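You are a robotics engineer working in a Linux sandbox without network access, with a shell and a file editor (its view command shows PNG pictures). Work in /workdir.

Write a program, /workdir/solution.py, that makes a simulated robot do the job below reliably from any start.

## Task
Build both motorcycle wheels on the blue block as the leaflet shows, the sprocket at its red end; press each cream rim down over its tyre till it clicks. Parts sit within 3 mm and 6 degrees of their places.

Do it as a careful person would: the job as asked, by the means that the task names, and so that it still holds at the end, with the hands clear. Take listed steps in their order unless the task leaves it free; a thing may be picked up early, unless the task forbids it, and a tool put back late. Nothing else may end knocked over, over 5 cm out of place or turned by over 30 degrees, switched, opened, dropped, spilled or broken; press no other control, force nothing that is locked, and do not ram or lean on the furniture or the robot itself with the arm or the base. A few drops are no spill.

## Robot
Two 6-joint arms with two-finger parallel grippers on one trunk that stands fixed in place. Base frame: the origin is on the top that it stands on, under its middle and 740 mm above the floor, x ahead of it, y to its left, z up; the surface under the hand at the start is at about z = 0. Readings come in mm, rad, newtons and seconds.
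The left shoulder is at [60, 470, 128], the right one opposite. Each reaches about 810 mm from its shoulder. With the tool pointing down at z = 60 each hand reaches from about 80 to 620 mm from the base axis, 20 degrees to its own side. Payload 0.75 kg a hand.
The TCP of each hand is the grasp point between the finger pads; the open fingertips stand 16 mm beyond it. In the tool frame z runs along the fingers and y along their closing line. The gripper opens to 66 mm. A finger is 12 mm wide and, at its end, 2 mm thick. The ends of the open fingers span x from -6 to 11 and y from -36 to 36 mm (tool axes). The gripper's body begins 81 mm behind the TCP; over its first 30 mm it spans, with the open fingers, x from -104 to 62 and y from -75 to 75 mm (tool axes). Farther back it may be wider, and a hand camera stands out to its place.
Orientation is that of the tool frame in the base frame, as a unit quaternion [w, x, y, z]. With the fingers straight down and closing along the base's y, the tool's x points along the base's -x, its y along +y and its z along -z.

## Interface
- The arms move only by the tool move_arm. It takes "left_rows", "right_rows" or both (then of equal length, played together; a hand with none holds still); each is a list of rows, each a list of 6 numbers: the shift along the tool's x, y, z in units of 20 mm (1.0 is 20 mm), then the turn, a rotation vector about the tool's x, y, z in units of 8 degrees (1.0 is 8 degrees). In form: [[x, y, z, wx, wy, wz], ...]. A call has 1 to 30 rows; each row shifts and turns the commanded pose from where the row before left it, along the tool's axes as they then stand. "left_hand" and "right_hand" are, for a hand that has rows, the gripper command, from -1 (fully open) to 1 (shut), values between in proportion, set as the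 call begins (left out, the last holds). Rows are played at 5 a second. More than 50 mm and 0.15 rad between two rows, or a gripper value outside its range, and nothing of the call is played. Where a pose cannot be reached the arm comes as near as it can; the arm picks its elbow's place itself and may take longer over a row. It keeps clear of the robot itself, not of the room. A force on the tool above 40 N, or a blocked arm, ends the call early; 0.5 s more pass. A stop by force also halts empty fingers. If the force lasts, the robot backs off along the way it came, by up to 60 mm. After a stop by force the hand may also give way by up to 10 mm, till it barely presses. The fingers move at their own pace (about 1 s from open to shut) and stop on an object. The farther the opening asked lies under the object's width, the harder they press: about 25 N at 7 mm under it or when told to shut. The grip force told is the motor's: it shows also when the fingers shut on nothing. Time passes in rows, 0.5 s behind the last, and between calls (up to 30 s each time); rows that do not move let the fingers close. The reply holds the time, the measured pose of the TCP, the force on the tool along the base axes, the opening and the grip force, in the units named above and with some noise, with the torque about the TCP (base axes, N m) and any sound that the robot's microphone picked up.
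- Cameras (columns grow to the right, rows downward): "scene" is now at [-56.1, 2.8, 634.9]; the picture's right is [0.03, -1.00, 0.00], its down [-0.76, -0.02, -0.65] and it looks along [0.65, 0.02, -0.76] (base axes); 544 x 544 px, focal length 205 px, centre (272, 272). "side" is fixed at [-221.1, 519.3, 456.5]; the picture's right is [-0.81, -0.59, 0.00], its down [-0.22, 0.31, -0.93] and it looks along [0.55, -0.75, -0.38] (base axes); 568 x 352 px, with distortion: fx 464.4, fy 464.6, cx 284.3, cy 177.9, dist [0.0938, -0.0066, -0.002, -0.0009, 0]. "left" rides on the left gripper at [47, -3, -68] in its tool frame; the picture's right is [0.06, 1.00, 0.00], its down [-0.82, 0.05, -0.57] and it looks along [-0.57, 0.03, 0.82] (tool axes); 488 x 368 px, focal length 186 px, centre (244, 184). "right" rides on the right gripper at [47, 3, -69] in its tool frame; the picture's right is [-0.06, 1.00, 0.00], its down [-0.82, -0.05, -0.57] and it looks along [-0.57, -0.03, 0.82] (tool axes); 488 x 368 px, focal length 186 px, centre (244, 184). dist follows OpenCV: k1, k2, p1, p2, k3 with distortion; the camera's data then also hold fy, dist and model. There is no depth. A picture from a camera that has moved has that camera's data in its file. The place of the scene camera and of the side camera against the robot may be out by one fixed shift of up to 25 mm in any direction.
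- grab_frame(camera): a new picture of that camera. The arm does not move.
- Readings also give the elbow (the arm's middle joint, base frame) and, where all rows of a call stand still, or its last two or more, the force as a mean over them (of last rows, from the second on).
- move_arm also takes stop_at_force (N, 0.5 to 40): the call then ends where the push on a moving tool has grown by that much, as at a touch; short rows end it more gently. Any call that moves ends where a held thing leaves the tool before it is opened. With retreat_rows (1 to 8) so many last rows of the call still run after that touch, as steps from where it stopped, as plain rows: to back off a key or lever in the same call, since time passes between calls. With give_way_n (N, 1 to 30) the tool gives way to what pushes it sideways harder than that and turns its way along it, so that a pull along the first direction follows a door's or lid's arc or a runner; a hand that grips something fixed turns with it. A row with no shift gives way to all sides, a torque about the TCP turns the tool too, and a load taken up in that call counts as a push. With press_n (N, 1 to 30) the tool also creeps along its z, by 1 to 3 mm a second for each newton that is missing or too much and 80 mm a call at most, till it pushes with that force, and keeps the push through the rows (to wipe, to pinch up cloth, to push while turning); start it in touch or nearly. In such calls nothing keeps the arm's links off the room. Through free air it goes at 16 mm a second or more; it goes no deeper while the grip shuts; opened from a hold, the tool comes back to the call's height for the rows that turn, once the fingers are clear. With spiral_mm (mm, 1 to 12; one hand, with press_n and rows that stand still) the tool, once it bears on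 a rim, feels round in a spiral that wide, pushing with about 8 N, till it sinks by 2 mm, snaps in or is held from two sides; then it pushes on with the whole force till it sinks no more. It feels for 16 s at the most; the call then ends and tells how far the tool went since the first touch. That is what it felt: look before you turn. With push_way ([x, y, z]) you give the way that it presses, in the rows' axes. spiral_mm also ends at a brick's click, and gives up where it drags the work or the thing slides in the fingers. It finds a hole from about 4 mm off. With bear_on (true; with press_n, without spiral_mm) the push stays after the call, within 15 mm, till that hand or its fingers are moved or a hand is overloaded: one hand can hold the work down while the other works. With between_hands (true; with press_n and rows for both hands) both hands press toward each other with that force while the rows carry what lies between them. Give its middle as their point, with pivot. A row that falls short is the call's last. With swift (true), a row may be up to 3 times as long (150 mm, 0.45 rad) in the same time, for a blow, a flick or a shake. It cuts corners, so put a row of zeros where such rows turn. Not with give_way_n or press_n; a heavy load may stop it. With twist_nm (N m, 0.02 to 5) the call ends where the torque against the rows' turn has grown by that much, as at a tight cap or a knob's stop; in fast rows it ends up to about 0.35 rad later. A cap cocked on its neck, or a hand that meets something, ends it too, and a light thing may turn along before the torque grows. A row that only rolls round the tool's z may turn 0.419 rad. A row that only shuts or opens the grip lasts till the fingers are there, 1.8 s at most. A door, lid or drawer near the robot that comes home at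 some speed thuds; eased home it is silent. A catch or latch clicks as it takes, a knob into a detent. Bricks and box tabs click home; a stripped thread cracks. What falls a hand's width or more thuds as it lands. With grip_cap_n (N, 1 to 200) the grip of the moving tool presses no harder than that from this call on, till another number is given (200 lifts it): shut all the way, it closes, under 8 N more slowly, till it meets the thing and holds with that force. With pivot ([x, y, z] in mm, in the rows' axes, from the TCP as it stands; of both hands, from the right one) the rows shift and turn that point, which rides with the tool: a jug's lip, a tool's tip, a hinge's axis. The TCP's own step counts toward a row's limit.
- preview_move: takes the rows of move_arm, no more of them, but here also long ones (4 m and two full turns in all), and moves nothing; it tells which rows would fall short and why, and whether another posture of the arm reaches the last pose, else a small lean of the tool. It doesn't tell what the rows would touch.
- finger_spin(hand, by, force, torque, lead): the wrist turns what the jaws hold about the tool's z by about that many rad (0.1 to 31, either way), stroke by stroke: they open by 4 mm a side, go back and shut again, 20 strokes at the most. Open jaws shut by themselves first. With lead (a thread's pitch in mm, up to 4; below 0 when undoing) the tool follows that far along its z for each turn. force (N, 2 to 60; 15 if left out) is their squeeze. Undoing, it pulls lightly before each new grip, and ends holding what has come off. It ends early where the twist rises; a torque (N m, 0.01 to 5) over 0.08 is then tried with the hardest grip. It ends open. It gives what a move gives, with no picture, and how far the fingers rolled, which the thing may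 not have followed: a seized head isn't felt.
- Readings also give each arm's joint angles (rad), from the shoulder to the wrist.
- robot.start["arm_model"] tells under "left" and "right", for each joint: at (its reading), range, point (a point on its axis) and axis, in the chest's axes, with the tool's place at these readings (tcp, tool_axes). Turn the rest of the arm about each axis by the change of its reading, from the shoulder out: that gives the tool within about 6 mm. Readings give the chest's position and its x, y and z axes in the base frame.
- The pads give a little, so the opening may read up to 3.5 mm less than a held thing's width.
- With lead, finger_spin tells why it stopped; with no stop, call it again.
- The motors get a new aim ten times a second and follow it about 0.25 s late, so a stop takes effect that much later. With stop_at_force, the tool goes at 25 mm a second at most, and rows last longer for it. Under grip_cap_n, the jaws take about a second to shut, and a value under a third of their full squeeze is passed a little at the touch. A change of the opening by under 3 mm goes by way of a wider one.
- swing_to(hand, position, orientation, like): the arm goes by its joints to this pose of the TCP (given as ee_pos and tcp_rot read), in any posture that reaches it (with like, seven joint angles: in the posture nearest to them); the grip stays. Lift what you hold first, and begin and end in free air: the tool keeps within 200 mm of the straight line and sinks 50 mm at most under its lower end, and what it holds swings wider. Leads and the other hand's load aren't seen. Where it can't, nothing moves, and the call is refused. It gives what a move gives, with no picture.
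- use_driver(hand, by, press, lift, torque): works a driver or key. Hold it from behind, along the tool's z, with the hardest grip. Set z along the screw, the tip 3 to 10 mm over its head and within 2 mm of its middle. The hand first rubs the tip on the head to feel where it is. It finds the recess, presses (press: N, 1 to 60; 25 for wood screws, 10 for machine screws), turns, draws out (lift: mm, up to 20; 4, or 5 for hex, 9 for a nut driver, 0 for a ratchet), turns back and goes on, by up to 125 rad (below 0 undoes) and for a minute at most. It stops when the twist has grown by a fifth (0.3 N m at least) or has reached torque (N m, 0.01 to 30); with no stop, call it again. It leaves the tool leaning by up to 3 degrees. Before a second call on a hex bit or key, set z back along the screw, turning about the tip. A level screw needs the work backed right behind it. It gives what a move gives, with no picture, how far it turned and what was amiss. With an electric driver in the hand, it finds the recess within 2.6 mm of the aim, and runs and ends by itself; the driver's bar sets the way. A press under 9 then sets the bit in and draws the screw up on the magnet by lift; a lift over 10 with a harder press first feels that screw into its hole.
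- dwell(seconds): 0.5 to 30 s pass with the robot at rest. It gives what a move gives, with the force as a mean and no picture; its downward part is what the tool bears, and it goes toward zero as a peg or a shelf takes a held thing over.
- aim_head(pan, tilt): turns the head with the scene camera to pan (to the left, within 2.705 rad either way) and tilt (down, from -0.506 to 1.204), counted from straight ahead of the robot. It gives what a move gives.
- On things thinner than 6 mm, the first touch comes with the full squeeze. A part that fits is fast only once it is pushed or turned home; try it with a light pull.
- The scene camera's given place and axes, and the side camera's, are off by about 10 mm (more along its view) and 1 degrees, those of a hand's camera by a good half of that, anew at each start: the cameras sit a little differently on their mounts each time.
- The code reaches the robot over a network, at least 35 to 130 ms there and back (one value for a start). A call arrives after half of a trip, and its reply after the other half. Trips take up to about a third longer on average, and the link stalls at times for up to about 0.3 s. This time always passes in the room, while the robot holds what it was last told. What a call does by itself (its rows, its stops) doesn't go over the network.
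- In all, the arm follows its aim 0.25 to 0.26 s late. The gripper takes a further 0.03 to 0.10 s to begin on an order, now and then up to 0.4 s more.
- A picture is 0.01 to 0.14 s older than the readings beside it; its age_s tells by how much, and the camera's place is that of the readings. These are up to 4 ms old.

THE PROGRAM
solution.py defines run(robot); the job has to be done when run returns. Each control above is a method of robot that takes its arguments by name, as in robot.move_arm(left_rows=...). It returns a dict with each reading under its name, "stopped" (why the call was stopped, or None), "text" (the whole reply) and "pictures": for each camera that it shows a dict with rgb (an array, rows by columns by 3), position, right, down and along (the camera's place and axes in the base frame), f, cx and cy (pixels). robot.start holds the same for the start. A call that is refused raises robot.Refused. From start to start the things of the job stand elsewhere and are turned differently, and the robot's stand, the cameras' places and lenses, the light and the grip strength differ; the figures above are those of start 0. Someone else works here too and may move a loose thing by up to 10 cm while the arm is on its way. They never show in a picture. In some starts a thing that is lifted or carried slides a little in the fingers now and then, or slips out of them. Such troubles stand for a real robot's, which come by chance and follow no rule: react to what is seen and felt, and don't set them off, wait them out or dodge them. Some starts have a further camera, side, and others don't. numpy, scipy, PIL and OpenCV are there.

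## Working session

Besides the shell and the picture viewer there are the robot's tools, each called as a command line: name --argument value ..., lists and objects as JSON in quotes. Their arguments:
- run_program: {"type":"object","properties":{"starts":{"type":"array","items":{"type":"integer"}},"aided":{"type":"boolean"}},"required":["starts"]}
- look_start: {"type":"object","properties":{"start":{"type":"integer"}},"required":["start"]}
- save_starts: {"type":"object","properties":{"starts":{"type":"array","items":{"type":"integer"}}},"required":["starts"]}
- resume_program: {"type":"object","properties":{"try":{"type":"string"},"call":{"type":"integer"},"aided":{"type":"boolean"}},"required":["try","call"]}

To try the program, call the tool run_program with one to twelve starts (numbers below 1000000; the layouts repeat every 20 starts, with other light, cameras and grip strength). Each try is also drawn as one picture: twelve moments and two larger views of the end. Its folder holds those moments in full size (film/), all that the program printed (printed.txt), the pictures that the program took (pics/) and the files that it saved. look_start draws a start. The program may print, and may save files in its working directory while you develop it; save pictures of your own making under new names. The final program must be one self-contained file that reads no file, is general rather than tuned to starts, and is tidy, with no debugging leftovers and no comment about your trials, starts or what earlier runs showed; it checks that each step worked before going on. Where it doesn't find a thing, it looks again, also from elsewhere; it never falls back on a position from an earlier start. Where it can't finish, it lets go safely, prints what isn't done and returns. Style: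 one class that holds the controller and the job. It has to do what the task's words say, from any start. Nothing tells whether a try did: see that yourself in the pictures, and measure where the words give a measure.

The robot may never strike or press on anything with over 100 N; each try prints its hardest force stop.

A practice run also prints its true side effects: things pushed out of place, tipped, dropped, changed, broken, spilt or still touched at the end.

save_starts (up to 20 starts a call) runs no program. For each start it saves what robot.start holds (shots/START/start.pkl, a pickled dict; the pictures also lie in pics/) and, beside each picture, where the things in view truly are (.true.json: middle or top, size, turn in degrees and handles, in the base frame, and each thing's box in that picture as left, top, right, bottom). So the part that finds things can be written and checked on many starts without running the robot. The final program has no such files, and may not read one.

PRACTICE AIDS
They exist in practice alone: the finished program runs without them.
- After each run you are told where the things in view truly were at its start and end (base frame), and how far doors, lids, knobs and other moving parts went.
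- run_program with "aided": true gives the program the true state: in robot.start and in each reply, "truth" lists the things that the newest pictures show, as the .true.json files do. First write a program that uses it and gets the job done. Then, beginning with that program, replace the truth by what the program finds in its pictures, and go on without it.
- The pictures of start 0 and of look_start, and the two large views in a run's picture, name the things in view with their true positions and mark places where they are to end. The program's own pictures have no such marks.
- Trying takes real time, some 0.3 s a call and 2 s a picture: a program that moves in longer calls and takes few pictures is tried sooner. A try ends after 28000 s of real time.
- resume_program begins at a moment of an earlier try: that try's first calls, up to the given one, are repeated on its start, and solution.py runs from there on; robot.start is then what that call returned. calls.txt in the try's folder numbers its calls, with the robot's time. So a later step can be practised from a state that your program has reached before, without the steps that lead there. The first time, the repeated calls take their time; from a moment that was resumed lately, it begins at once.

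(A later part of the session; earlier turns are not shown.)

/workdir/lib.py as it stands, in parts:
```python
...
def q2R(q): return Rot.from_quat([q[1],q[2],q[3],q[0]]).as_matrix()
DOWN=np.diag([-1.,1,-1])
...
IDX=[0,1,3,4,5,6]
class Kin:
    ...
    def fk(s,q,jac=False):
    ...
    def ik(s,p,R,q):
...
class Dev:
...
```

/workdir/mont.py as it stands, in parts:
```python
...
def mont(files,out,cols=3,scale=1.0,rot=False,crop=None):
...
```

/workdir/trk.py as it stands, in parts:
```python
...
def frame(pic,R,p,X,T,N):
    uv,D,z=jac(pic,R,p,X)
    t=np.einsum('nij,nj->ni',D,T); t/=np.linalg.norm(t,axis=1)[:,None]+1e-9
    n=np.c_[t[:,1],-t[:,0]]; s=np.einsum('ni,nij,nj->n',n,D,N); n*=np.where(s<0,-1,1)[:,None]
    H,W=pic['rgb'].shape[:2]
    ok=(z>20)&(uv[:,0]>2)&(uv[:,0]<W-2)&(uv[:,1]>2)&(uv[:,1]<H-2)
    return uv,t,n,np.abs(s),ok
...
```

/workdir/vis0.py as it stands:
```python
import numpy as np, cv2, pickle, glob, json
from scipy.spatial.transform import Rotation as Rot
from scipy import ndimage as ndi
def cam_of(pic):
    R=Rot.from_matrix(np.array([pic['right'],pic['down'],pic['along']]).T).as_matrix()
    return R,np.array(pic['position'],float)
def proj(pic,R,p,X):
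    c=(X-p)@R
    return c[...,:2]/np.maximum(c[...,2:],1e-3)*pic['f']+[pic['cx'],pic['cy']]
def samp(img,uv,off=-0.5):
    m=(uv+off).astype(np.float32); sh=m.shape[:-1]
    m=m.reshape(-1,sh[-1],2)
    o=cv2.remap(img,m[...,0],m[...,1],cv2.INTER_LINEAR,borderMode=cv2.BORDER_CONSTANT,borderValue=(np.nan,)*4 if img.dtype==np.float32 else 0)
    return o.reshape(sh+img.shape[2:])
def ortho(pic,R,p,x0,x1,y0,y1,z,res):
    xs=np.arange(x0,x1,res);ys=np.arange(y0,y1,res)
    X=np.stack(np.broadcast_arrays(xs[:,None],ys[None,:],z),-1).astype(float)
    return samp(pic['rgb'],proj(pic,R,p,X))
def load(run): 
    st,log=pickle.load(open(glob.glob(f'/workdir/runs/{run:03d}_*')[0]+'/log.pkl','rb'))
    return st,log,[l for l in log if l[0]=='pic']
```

```bash
cd /workdir; python3 -c "import matplotlib" ; cat > plot.py <<'EOF'
import cv2,numpy as np
def plot(series,w=280,h=200,title='',xl=None,yl=None,line=True):
    im=np.full((h,w,3),255,np.uint8); cols=[(200,0,0),(0,0,220),(0,150,0),(150,0,150),(0,140,200)]
    ax=np.concatenate([s[0] for s in series]);ay=np.concatenate([s[1] for s in series])
    xl=xl or (ax.min(),ax.max());yl=yl or (ay.min(),ay.max())
    f=lambda x,y:(int(10+(x-xl[0])/(xl[1]-xl[0]+1e-9)*(w-20)),int(h-15-(y-yl[0])/(yl[1]-yl[0]+1e-9)*(h-35)))
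    cv2.line(im,f(xl[0],0),f(xl[1],0),(200,200,200));cv2.line(im,f(0,yl[0]),f(0,yl[1]),(200,200,200))
    for s,c in zip(series,cols):
        P=[f(x,y) for x,y in zip(*s[:2])]
        for i,p in enumerate(P):
            cv2.circle(im,p,2,c,-1)
            if i and (s[2] if len(s)>2 else line): cv2.line(im,P[i-1],p,c,1)
    cv2.putText(im,f'{title} x[{xl[0]:.3g},{xl[1]:.3g}] y[{yl[0]:.3g},{yl[1]:.3g}]',(2,12),0,0.38,(0,0,0))
    return im
EOF
cat > ana2.py <<'EOF'
from lib import *; from plot import plot; from mont import mont; import glob
np.set_printoptions(suppress=True,linewidth=170)
ims=[]
for f in sorted(glob.glob('runs/00[78]*/log.pkl')):
    st,data=pickle.load(open(f,'rb'))
    for k in range(4):
        D=data[k*59:k*59+59];h=D[0][0];K=Kin(st,h)
        qc=np.array([d[2] for d in D]);q=[];tau=[];fe=[]
        for d in D:
            r=d[3];a=np.array(r[h+'_joint angles'])[IDX];p,R,J=K.fk(a,True)
            e=np.r_[r[h+'_ee_pos']-p,Rot.from_matrix(q2R(r[h+'_tcp_rot'])@R.T).as_rotvec()];fe.append(e*[1,1,1,1e3,1e3,1e3])
            W=1/np.r_[[.08]*3,[8e-4]*3]; A=np.vstack([J*W[:,None],np.eye(6)/4e-4])
            q.append(a+np.linalg.lstsq(A,np.r_[e*W,np.zeros(6)],rcond=None)[0])
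            tau.append(J.T@np.r_[np.array(r[h+'_ft_force'])/1000,r[h+'_wrist_torque']])
        q=np.array(q);tau=np.array(tau);lag=(qc-q)*1e3;dq=np.diff(q,axis=0,prepend=q[:1])*1e3
        print(f[5:15],h,D[0][1],'kp',np.array([np.polyfit(lag[:,j]/1e3,tau[:,j],1) for j in range(6)]).T.round(2).tolist(),'fk',np.mean(fe,0).round(1),np.std(fe,0).round(2))
        if k in (1,2):
          for j in range(6): ims.append(plot([(dq[1:39,j],lag[1:39,j],False),(dq[39::2,j],lag[39::2,j],False),(dq[40::2,j],lag[40::2,j],False)],title=f'{h[0]}{k} j{j}'))
mont(ims,'v/a.png',6)
EOF
python3 ana2.py
```

```text
007_start0 right [250, -180, 130] kp [[-6.89, -36.1, -84.4, -16.75, 7.16, -0.82], [-0.01, 0.18, -0.24, 0.02, -0.14, 0.0]] fk [ 0.1 -0.1  0.   0.1 -0.1  0.1] [0.26 0.18 0.28 1.12 0.86 1.05]
007_start0 right [330, 0, 130] kp [[-39.41, -24.28, 13.39, -17.49, -31.36, -1.36], [0.03, -0.09, -0.05, 0.05, -0.27, -0.0]] fk [-0.  -0.1 -0.   0.1  0.2  0.1] [0.31 0.25 0.44 1.27 0.93 1.02]
007_start0 left [250, 180, 130] kp [[5.08, -41.51, -101.39, -7.37, -29.39, -1.76], [0.03, 0.11, 0.21, 0.02, -0.03, -0.0]] fk [-0.  -0.1  0.  -0.1 -0.2  0. ] [0.21 0.19 0.29 1.04 0.93 1.29]
007_start0 left [330, 0, 130] kp [[-26.19, -7.45, -60.52, -16.09, 39.58, -2.06], [-0.01, 0.18, 0.55, 0.03, 0.23, -0.01]] fk [-0.1 -0.1  0.  -0.2  0.1  0.1] [0.35 0.27 0.32 1.37 1.07 1.14]
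007_start1 right [250, -180, 130] kp [[-19.95, -44.71, -102.21, -11.76, 0.97, -1.65], [0.05, 0.4, -0.47, -0.05, -0.11, 0.01]] fk [ 0.1  0.1 -0.1 -0.1  0.3 -0.4] [0.26 0.26 0.3  1.26 1.07 1.02]
007_start1 right [330, 0, 130] kp [[-38.31, -24.58, -14.09, -16.07, -51.69, -1.35], [0.03, 0.08, -0.24, -0.06, 0.05, -0.0]] fk [ 0.1  0.2 -0.2 -0.3  0.2 -0.1] [0.3  0.25 0.36 1.18 1.16 1.1 ]
007_start1 left [250, 180, 130] kp [[-18.42, -37.64, -123.57, -10.96, -30.2, -3.2], [-0.08, -0.04, 0.32, 0.05, -0.0, -0.02]] fk [ 0.1  0.2  0.1  0.2 -0.1 -0.1] [0.23 0.22 0.26 1.19 0.78 1.21]
007_start1 left [330, 0, 130] kp [[-47.35, -15.13, -9.75, -12.27, -11.6, -2.54], [-0.04, -0.04, 0.4, 0.09, -0.02, 0.0]] fk [ 0.1  0.2 -0.   0.  -0.2 -0.2] [0.28 0.25 0.38 1.13 1.   1.04]Traceback (most recent call last):
  File "<string>", line 1, in <module>
    import matplotlib
ModuleNotFoundError: No module named 'matplotlib'
```

View /workdir/v/a.png

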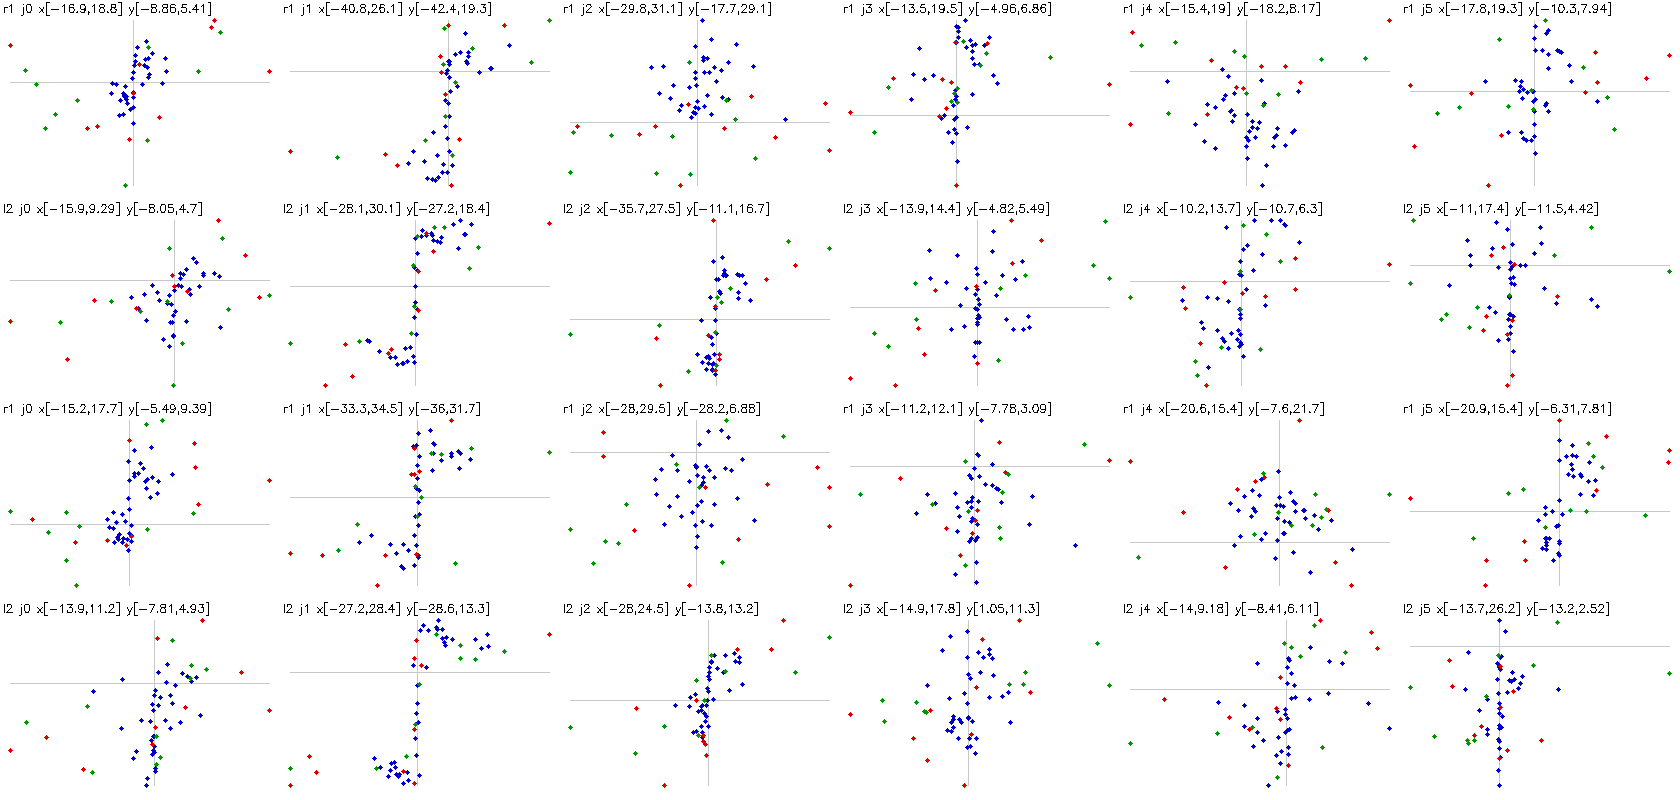

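```bash
cd /workdir; sed -i 's/^        if k in (1,2):/        if k in (0,1) and "start0" in f:/; s/^          for j in range(6): ims.append.*/          n=np.arange(39)\n          for j in range(6): ims.append(plot([(n,(qc-qc[20])[:39,j]*1e3),(n,(q-qc[20])[:39,j]*1e3)],title=f"{h[0]}{k} j{j}"))\n          for j in range(6): ims.append(plot([(n,tau[:39,j])],title="tau"))/' ana2.py; python3 ana2.py >/dev/null; python3 -c "
from lib import *
np.set_printoptions(suppress=True,linewidth=170)
st,data=pickle.load(open('runs/007_start0/log.pkl','rb'));K=Kin(st,'right')
for d in data[59:75]:
    p,R=K.fk(d[2]);r=d[3];print(p.round(1),r['right_ee_pos'],r['right_joint angles'],r['right_elbow'])
"
```

```text
[330.  -0. 130.] [331.7, 0.8, 134.1] [1.049, 0.726, 0.0, 0.773, -0.005, 1.639, 1.044] [182.4, -260.4, 312.4]
[328.9  -0.2 126.9] [330.5, 0.8, 132.6] [1.051, 0.73, 0.0, 0.775, -0.003, 1.641, 1.045] [182.3, -260.0, 312.9]
[327.8  -0.3 123.8] [329.9, 0.4, 130.1] [1.051, 0.73, 0.0, 0.784, -0.002, 1.635, 1.045] [182.3, -260.0, 312.9]
[326.6  -0.5 120.7] [329.0, -0.0, 127.7] [1.051, 0.728, 0.0, 0.791, 0.0, 1.634, 1.045] [182.3, -260.0, 312.9]
[325.5  -0.7 117.7] [327.9, -0.2, 124.6] [1.052, 0.733, 0.0, 0.792, 0.0, 1.635, 1.047] [184.0, -256.5, 309.7]
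[324.4  -0.9 114.6] [327.2, -1.0, 119.9] [1.052, 0.742, 0.0, 0.794, 0.0, 1.639, 1.049] [183.0, -256.6, 305.9]
[323.2  -1.2 111.6] [326.3, -1.2, 119.1] [1.054, 0.742, 0.0, 0.796, 0.003, 1.639, 1.058] [183.0, -256.6, 305.9]
[322.   -1.4 108.5] [324.7, -1.5, 114.9] [1.056, 0.747, 0.0, 0.803, 0.003, 1.641, 1.059] [181.1, -255.6, 307.6]
[320.9  -1.7 105.5] [323.4, -1.0, 113.1] [1.058, 0.749, 0.0, 0.805, 0.005, 1.637, 1.061] [182.5, -253.3, 308.5]
[319.7  -2.  102.5] [322.1, -0.7, 108.9] [1.059, 0.754, 0.0, 0.81, 0.005, 1.635, 1.063] [185.1, -251.3, 307.0]
[318.5  -2.3  99.5] [320.1, -1.9, 105.2] [1.059, 0.757, 0.0, 0.817, 0.01, 1.637, 1.063] [184.6, -252.6, 305.5]
[319.7  -2.  102.5] [319.9, -2.4, 105.1] [1.059, 0.757, 0.0, 0.817, 0.01, 1.639, 1.063] [184.6, -252.6, 305.5]
[320.9  -1.7 105.5] [320.8, -2.0, 105.0] [1.059, 0.757, 0.0, 0.817, 0.007, 1.637, 1.063] [181.1, -252.1, 307.5]
[322.   -1.4 108.5] [321.0, -1.6, 105.0] [1.059, 0.757, 0.0, 0.815, 0.007, 1.635, 1.063] [181.1, -252.1, 307.5]
[323.2  -1.2 111.6] [322.1, -1.1, 107.6] [1.058, 0.757, 0.0, 0.806, 0.009, 1.639, 1.061] [180.3, -254.2, 306.6]
[324.4  -0.9 114.6] [323.2, -0.5, 107.3] [1.058, 0.757, 0.0, 0.806, 0.007, 1.634, 1.061] [180.3, -254.2, 306.6]
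```

View /workdir/v/a.png

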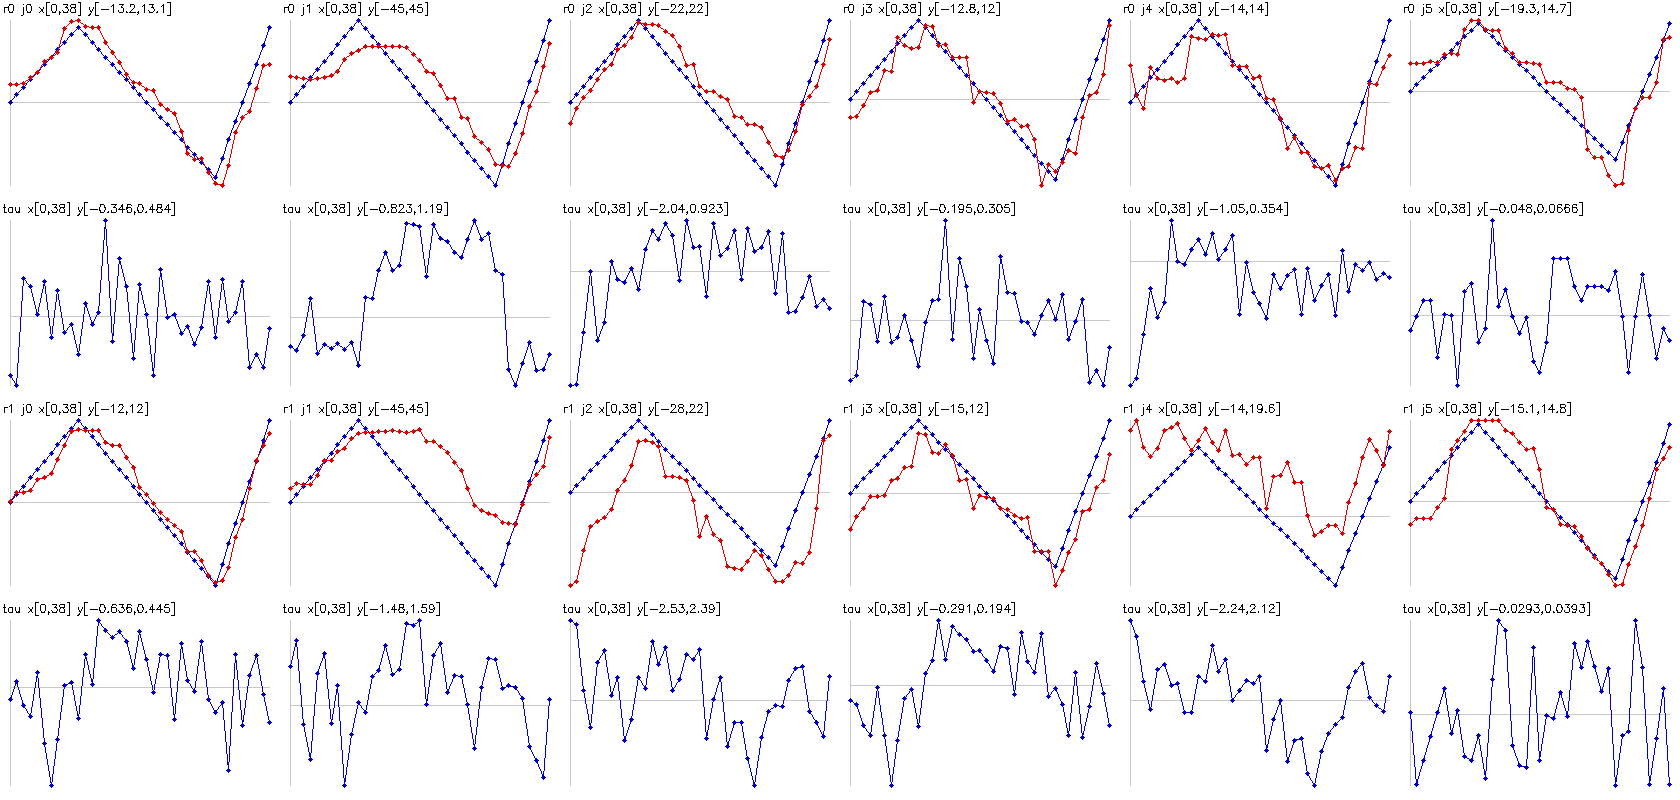

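```bash
cd /workdir; cat > solution.py <<'EOF'
import sys; sys.path.insert(0,'/workdir')
from lib import *
def run(robot):
    d=Dev(robot); h='right'; data=[]
    def go(p,R=DOWN,**k):
        r=d.go(h,p,R,quiet=True,**k); data.append((h,np.array(p,float),R,{k:v for k,v in r.items() if k not in('truth','pictures','text')}))
    p=np.array([330,-90,130.])
    for i in range(8):
        go(p+[0,0,25],extra=1); go(p,extra=1)
    for ax in (0,1,2):
        p=p.copy(); p[ax]-=10; go(p,extra=1)
        for i in range(30):
            p=p.copy(); p[ax]-=0.2; go(p,extra=0)
    pickle.dump((robot.start,data),open('log.pkl','wb'))
EOF
```

```text
(no output)
```

run_program --starts '[0]' --aided true

```text
start 0: the program ran to its end; ended at 88 s after 109 calls; force stops 0; side effects: none; picture: runs/008_start0/film.png
truly, at the start (base frame, mm): brake drum middle [253.0, -12.0, 23.0], turned -90.0 degrees; chain sprocket middle [253.0, -80.0, 23.0], turned -90.0 degrees; grey wheel core middle [338.0, 199.0, 5.0], turned 2.0 degrees; treaded tyre middle [348.0, -277.0, 15.0], turned 43.0 degrees; grey wheel core middle [372.0, 94.0, 20.0], turned -32.0 degrees; treaded tyre middle [206.0, -258.0, 16.0], turned 23.0 degrees; cream wheel rim middle [199.0, -120.0, 17.0], turned 5.0 degrees; cream wheel rim middle [267.0, -159.0, 17.0], turned 99.0 degrees; wheel block middle [355.0, -50.0, 34.0], turned -90.0 degrees; wheel project board middle [325.0, -50.0, 12.0], turned -90.0 degrees; wheel leaflet middle [592.0, -75.0, 133.0], turned -88.0 degrees
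truly, at the end (base frame, mm): brake drum middle [253.0, -12.0, 23.0], turned -90.0 degrees; chain sprocket middle [253.0, -80.0, 23.0], turned -90.0 degrees; grey wheel core middle [338.0, 199.0, 5.0], turned 2.0 degrees; treaded tyre middle [348.0, -277.0, 15.0], turned 43.0 degrees; grey wheel core middle [372.0, 94.0, 20.0], turned -32.0 degrees; treaded tyre middle [206.0, -258.0, 16.0], turned 23.0 degrees; cream wheel rim middle [199.0, -120.0, 17.0], turned 5.0 degrees; cream wheel rim middle [267.0, -159.0, 17.0], turned 99.0 degrees; wheel block middle [355.0, -50.0, 34.0], turned -90.0 degrees; wheel project board middle [325.0, -50.0, 12.0], turned -90.0 degrees; wheel leaflet middle [592.0, -75.0, 133.0], turned -88.0 degrees
```

```bash
cd /workdir; python3 -c "
from lib import *; from plot import plot; from mont import mont
np.set_printoptions(suppress=True,linewidth=170)
st,data=pickle.load(open('runs/008_start0/log.pkl','rb'));K=Kin(st,'right')
for d in data[1:16:2]:
    r=d[3];print(r['right_ee_pos'],r['right_joint angles'],r['right_tcp_rot'])
ims=[]
for k in range(3):
    D=data[16+31*k:47+31*k];n=np.arange(31)
    P=np.array([d[3]['right_ee_pos'] for d in D]);C=np.array([d[1] for d in D]);Q=np.array([d[3]['right_joint angles'] for d in D])[:,IDX]
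    QC=np.array([K.ik(d[1],d[2],Q[0])[0] for d in D])
    ims.append(plot([(n,P[:,j]-P[0,j]) for j in range(3)]+[(n,C[:,k]-C[0,k])],title='xyz,cmd',w=240))
    for j in range(6): ims.append(plot([(n,(QC-QC[0])[:,j]*1e3),(n,(Q-QC[0])[:,j]*1e3)],title=f'j{j}',w=240))
mont(ims,'v/a.png',7)
"
```

```text
[331.9, -90.3, 137.8] [0.949, 0.384, 0.0, 1.342, 0.0, 1.401, 0.949] [0.004, 0.001, 1.0, 0.006]
[331.4, -89.2, 137.6] [0.951, 0.387, 0.0, 1.339, 0.0, 1.403, 0.951] [0.004, 0.001, 1.0, 0.006]
[330.8, -88.4, 139.0] [0.953, 0.387, 0.0, 1.333, 0.0, 1.407, 0.955] [0.004, 0.001, 1.0, 0.006]
[328.5, -89.2, 134.8] [0.956, 0.387, 0.0, 1.347, 0.0, 1.4, 0.956] [0.002, 0.001, 1.0, 0.003]
[328.7, -88.4, 134.4] [0.956, 0.387, 0.0, 1.347, 0.0, 1.395, 0.958] [0.004, 0.001, 1.0, 0.004]
[328.4, -89.1, 134.4] [0.958, 0.387, 0.0, 1.349, 0.0, 1.398, 0.958] [0.003, 0.001, 1.0, 0.003]
[329.1, -88.2, 136.2] [0.958, 0.387, 0.0, 1.342, 0.0, 1.401, 0.958] [0.004, 0.001, 1.0, 0.004]
[329.2, -89.7, 134.7] [0.955, 0.387, 0.0, 1.347, 0.0, 1.4, 0.955] [0.003, 0.001, 1.0, 0.002]
```

View /workdir/v/a.png

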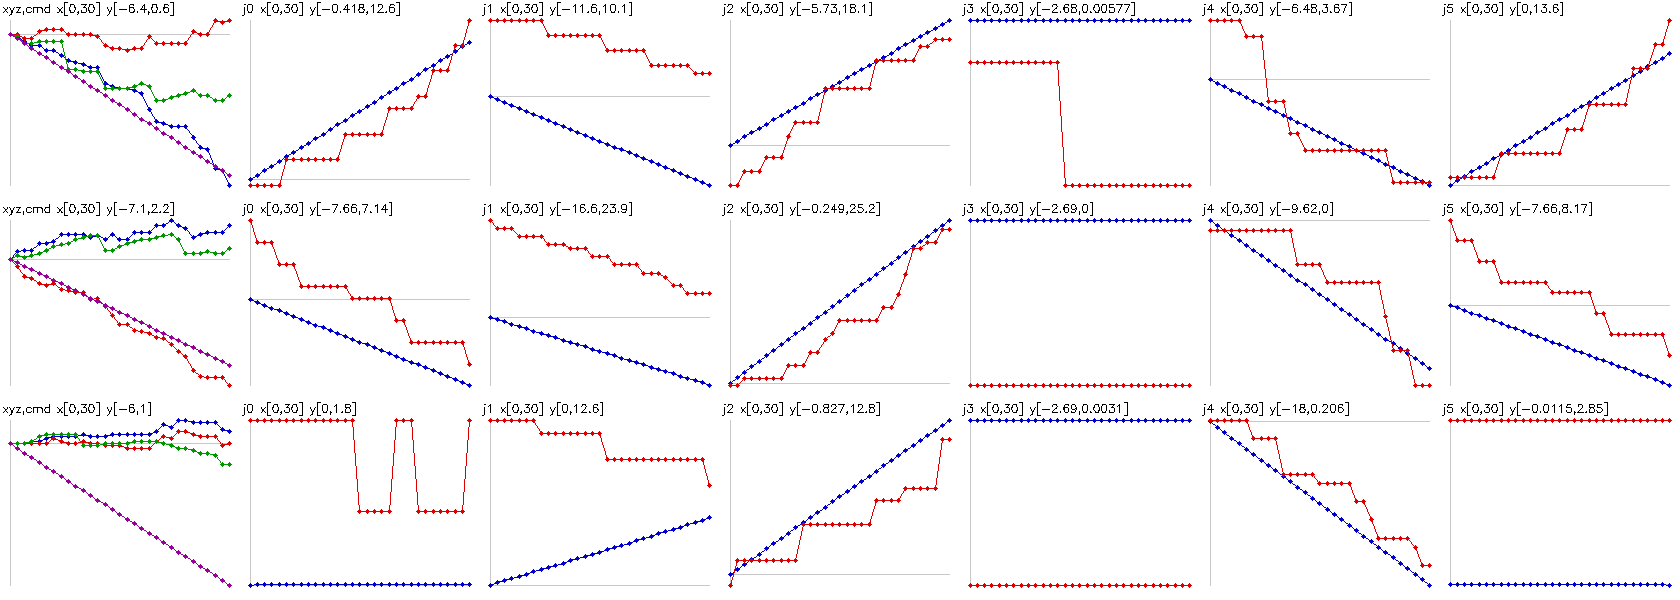

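```bash
cd /workdir
cat > fing.py <<'EOF'
from trk import *; from mont import mont; from lib import q2R
O,ALL=pickle.load(open('ana1.pkl','rb'))
M=dict(right=([3.0,5,-.7],[-.65,-.37,-.39]),left=([1.75,1.05,-8.1],[-.25,-.15,-.47]))
ims=[]
for h in ALL:
    for d in ALL[h]:
        if d['tag']!='grip': continue
        T=d['T'];pc=(d['p0']-d['t'])@T+M[h][0];Rc=T.T@d['R0']@Rot.from_rotvec(np.radians(M[h][1])).as_matrix()
        w=d['r'][h+'_grip_width'];pic=d['pic'];print(h,w,pc.round(1))
        im=(255*(pic['rgb'][100:280,140:350,::-1]/255.)**.55).astype(np.uint8);im=cv2.resize(im,None,fx=2.7,fy=2.7,interpolation=cv2.INTER_CUBIC)
        for s in (-1,1):
            for X in ([6,s*w/2,16],[-6,s*w/2,16],[6,s*w/2,0],[-6,s*w/2,0]):
                u=(proj(pic,Rc,pc,np.array(X))-[140,100])*2.7;cv2.circle(im,(int(u[0]),int(u[1])),2,(0,255,255),-1)
        ims.append(im)
mont([ims[i] for i in (0,2,4,5,7,9)],'v/a.png',3)
EOF
python3 fing.py
```

```text
right 6.3 [ 49.9   9.1 -68.2]
right 19.6 [ 49.8   9.1 -68.2]
right 33.4 [ 49.7   8.9 -68.3]
right 46.6 [ 49.6   9.  -68.5]
right 65.7 [ 49.7   8.9 -68.4]
left 6.8 [ 48.6  -2.7 -76.4]
left 19.8 [ 48.6  -2.7 -76.5]
left 33.2 [ 48.6  -2.7 -76.5]
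left 45.7 [ 48.7  -2.7 -76.4]
left 66.2 [ 48.7  -2.7 -76.4]
```

View /workdir/v/a.png

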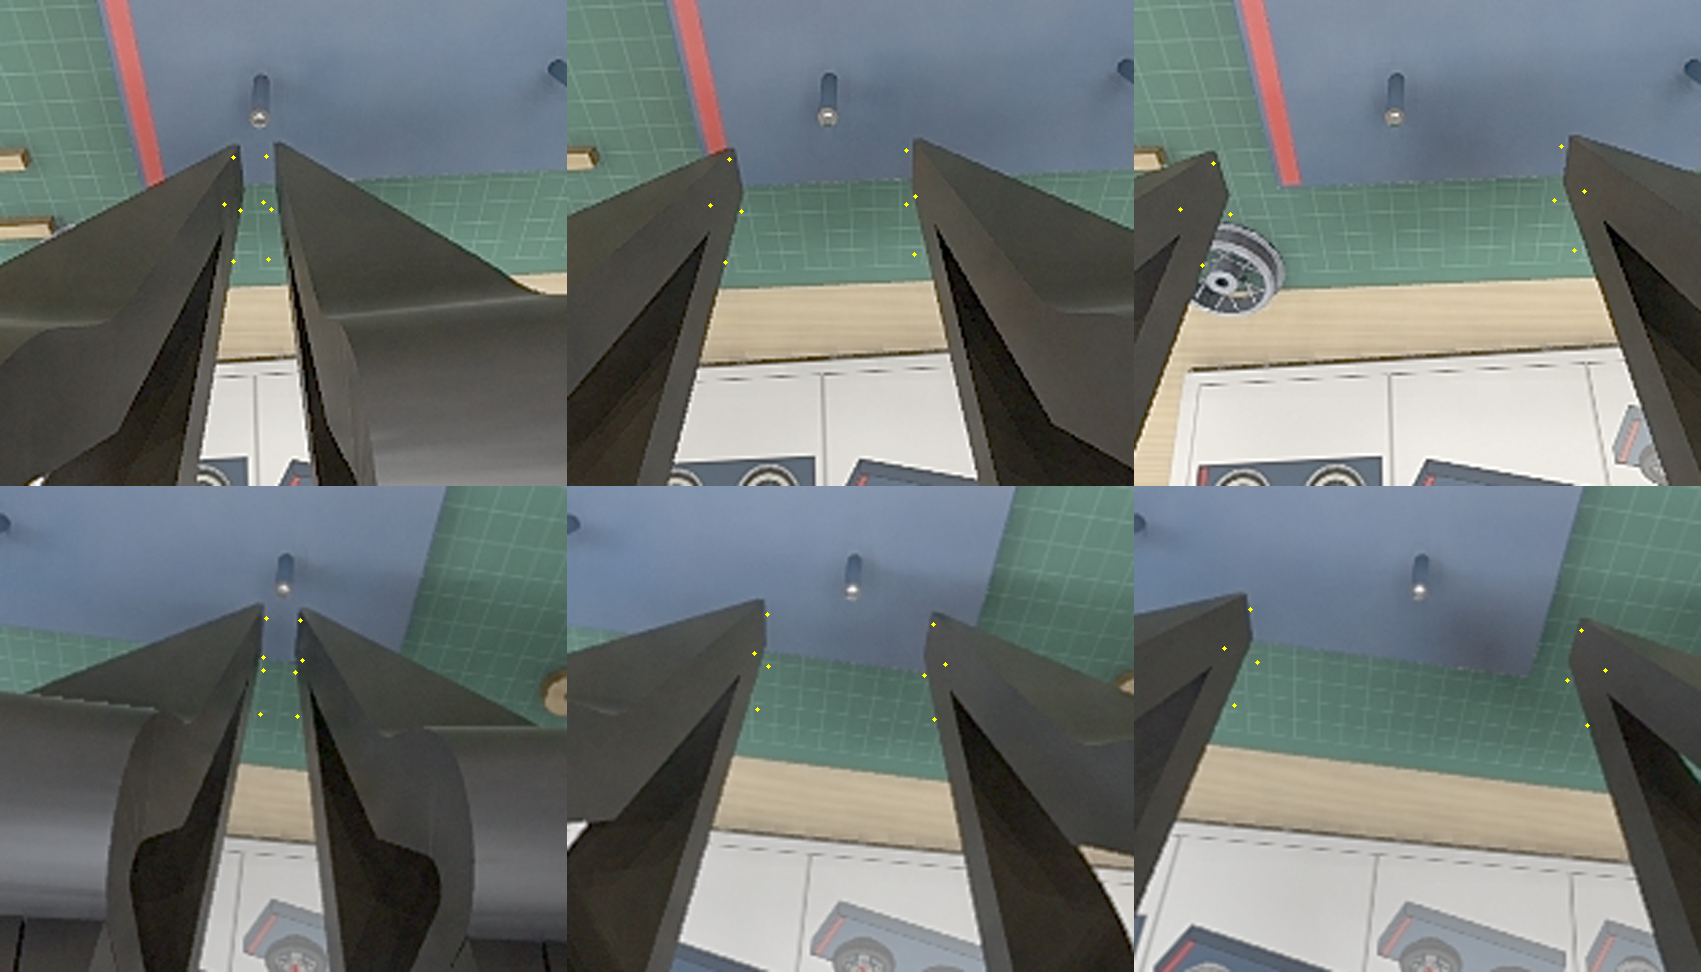

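```bash
cd /workdir; cat > fing2.py <<'EOF'
from trk import *; from mont import mont; from lib import q2R
from scipy.optimize import least_squares
np.set_printoptions(suppress=True,linewidth=170)
O,ALL=pickle.load(open('ana1.pkl','rb'))
M=dict(right=([3.0,5,-.7],[-.65,-.37,-.39]),left=([1.75,1.05,-8.1],[-.25,-.15,-.47]))
views=[];prior=[]
def add(pic,T,t,w,ci):
    R0,p0=cam_of(pic); views.append(dict(pic=pic,p=(p0-t)@T,R=T.T@R0,w=w,ci=ci,g=cv2.GaussianBlur(pic['rgb'].astype(np.float32)[...,1:].mean(2),(0,0),0.6)))
for h in ALL:
    for d,g in zip([d for d in ALL[h] if d['tag']=='grip'],(0.8,0.4,0,-0.4,-1)): add(d['pic'],d['T'],d['t'],d['r'][h+'_grip_width'] if g>-1 else 66,len(prior))
    prior.append((np.r_[M[h][0],np.radians(M[h][1])],np.r_[[.7]*3,[.002]*3]))
for s in range(20):
    st=pickle.load(open(f'shots/{s}/start.pkl','rb'))
    for h in ('left','right'):
        add(st['pictures'][h],q2R(st[h+'_tcp_rot']),np.array(st[h+'_ee_pos']),66,len(prior)); prior.append((np.zeros(6),np.r_[[4.]*3,[.007]*3]))
g0=np.array([8.5,0.3,16, -1.5,0.3,16, 1.5, 0.25,0.45, -0.3,0.0]); 
def segs(g,w,s):
    A=np.array([g[0],w/2+g[1],g[2]]);B=np.array([g[3],w/2+g[4],g[5]]);A2=A+[0,g[6],0]
    t=np.linspace(3,25,14)[:,None]
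    out=[(A2+t*[g[7],g[8],-1],np.array([g[7],g[8],-1]),[1,0,0.]),(A+np.linspace(.25,.75,5)[:,None]*(B-A),B-A,[0,-1,0.]),(B+t*[g[9],g[10],-1],np.array([g[9],g[10],-1]),[-1,-1,0.])]
    return [np.concatenate([np.broadcast_to(np.array(o[k],float),o[0].shape) for o in out])*[1,s,1] for k in range(3)]
def cam(v,m): return v['R']@Rot.from_rotvec(m[3:]).as_matrix(),v['p']+m[:3]
def meas(v,g,m,reach):
    R,p=cam(v,m);o=[]
    for s in (-1,1):
        X,T,N=segs(g,v['w'],s);uv,t,n,_,ok=frame(v['pic'],R,p,X,T,N)
        k=np.arange(-reach-3,reach+3.1,.25);pr=np.nan_to_num(samp(v['g'],uv[:,None]+k[None,:,None]*n[:,None]))
        d=ndi.gaussian_filter1d(pr,3,axis=1,order=1);sc=(d[:,12:-12]*(pr[:,:-24]<48)/(pr[:,12:-12]+10))
        j=sc.argmax(1);j=np.array([max(0,a-6)+b[12:-12][max(0,a-6):a+7].argmax() for a,b in zip(j,d)]);good=sc.max(1)>0.025
        if s==1 and v['w']<10 or v['w']<10: good[14:]=False
        o.append((n,uv+k[12:-12][j][:,None]*n,good))
    return o
def res(v,g,m,o):
    R,p=cam(v,m);return np.concatenate([((proj(v['pic'],R,p,segs(g,v['w'],s)[0])-q)*n).sum(1)*good for s,(n,q,good) in zip((-1,1),o)])
ms=np.array([p[0] for p in prior]);g=g0.copy()
for reach in (8,5,3):
    ob=[meas(v,g,ms[v['ci']],reach) for v in views[:10]]
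    g=least_squares(lambda g:np.r_[np.concatenate([res(v,g,ms[v['ci']],o) for v,o in zip(views,ob)]),(g-g0)*.3],g,loss='soft_l1').x
print(g.round(2))
for v in views[10:]:
    c=v['ci']
    for reach in (22,12,6,3):
        o=meas(v,g,ms[c],reach); ms[c]=least_squares(lambda m:np.r_[res(v,g,m,o),(m-prior[c][0])/prior[c][1]],ms[c],loss='soft_l1').x
for reach in (3,2):
    ob=[meas(v,g,ms[v['ci']],reach) for v in views]
    def F(x):
        g=x[:11];m=x[11:].reshape(-1,6)
        return np.r_[np.concatenate([res(v,g,m[v['ci']],o) for v,o in zip(views,ob)]),(g-g0)*.1,np.concatenate([(a-p[0])/p[1]*.5 for a,p in zip(m,prior)])]
    r=least_squares(F,np.r_[g,ms.ravel()],loss='soft_l1',f_scale=.5,x_scale='jac',max_nfev=8);g=r.x[:11];ms=r.x[11:].reshape(-1,6)
print(g.round(3)); print(np.array([np.abs(res(v,g,ms[v['ci']],o)).mean() for v,o in zip(views,ob)]).round(2))
print(ms[:2].round(3)); print('mean',ms[2:,:3].mean(0).round(1),np.degrees(ms[2:,3:].mean(0)).round(2),'std',ms[2:,:3].std(0).round(1),np.degrees(ms[2:,3:].std(0)).round(2),'max',abs(ms[:,:3]).max(0))
EOF
time python3 fing2.py
```

```text
[ 6.28  1.32 21.95 -4.32  0.96 21.04  0.42  0.2   0.44 -0.48  0.17]
[ 7.492 -0.003 16.802 -1.837 -0.164 16.514  2.501  0.196  0.45  -0.372  0.105]
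[0.11 0.67 0.17 0.25 0.27 0.07 0.17 0.25 0.25 0.17 0.16 0.18 0.1  0.23 0.09 0.3  0.09 0.12 0.08 0.16 0.09 0.17 0.12 0.44 0.12 0.14 0.13 0.08 0.12 0.18 0.1  0.1  0.1
 0.1  0.13 0.15 0.11 0.16 0.07 0.19 0.07 0.16 0.1  0.15 0.17 0.18 0.12 0.1  0.06 0.14]
[[ 2.832  3.631 -0.786 -0.01  -0.004 -0.014]
 [ 0.813  1.291 -7.764 -0.005  0.002 -0.017]]
mean [ 1.2  0.5 -0.6] [-0.02  0.1  -0.05] std [3.8 3.3 5.1] [0.27 0.46 0.37] max [11.00688863  7.21105952 11.04077261]
real	0m32.596s
user	0m35.036s
sys	0m0.377s
```

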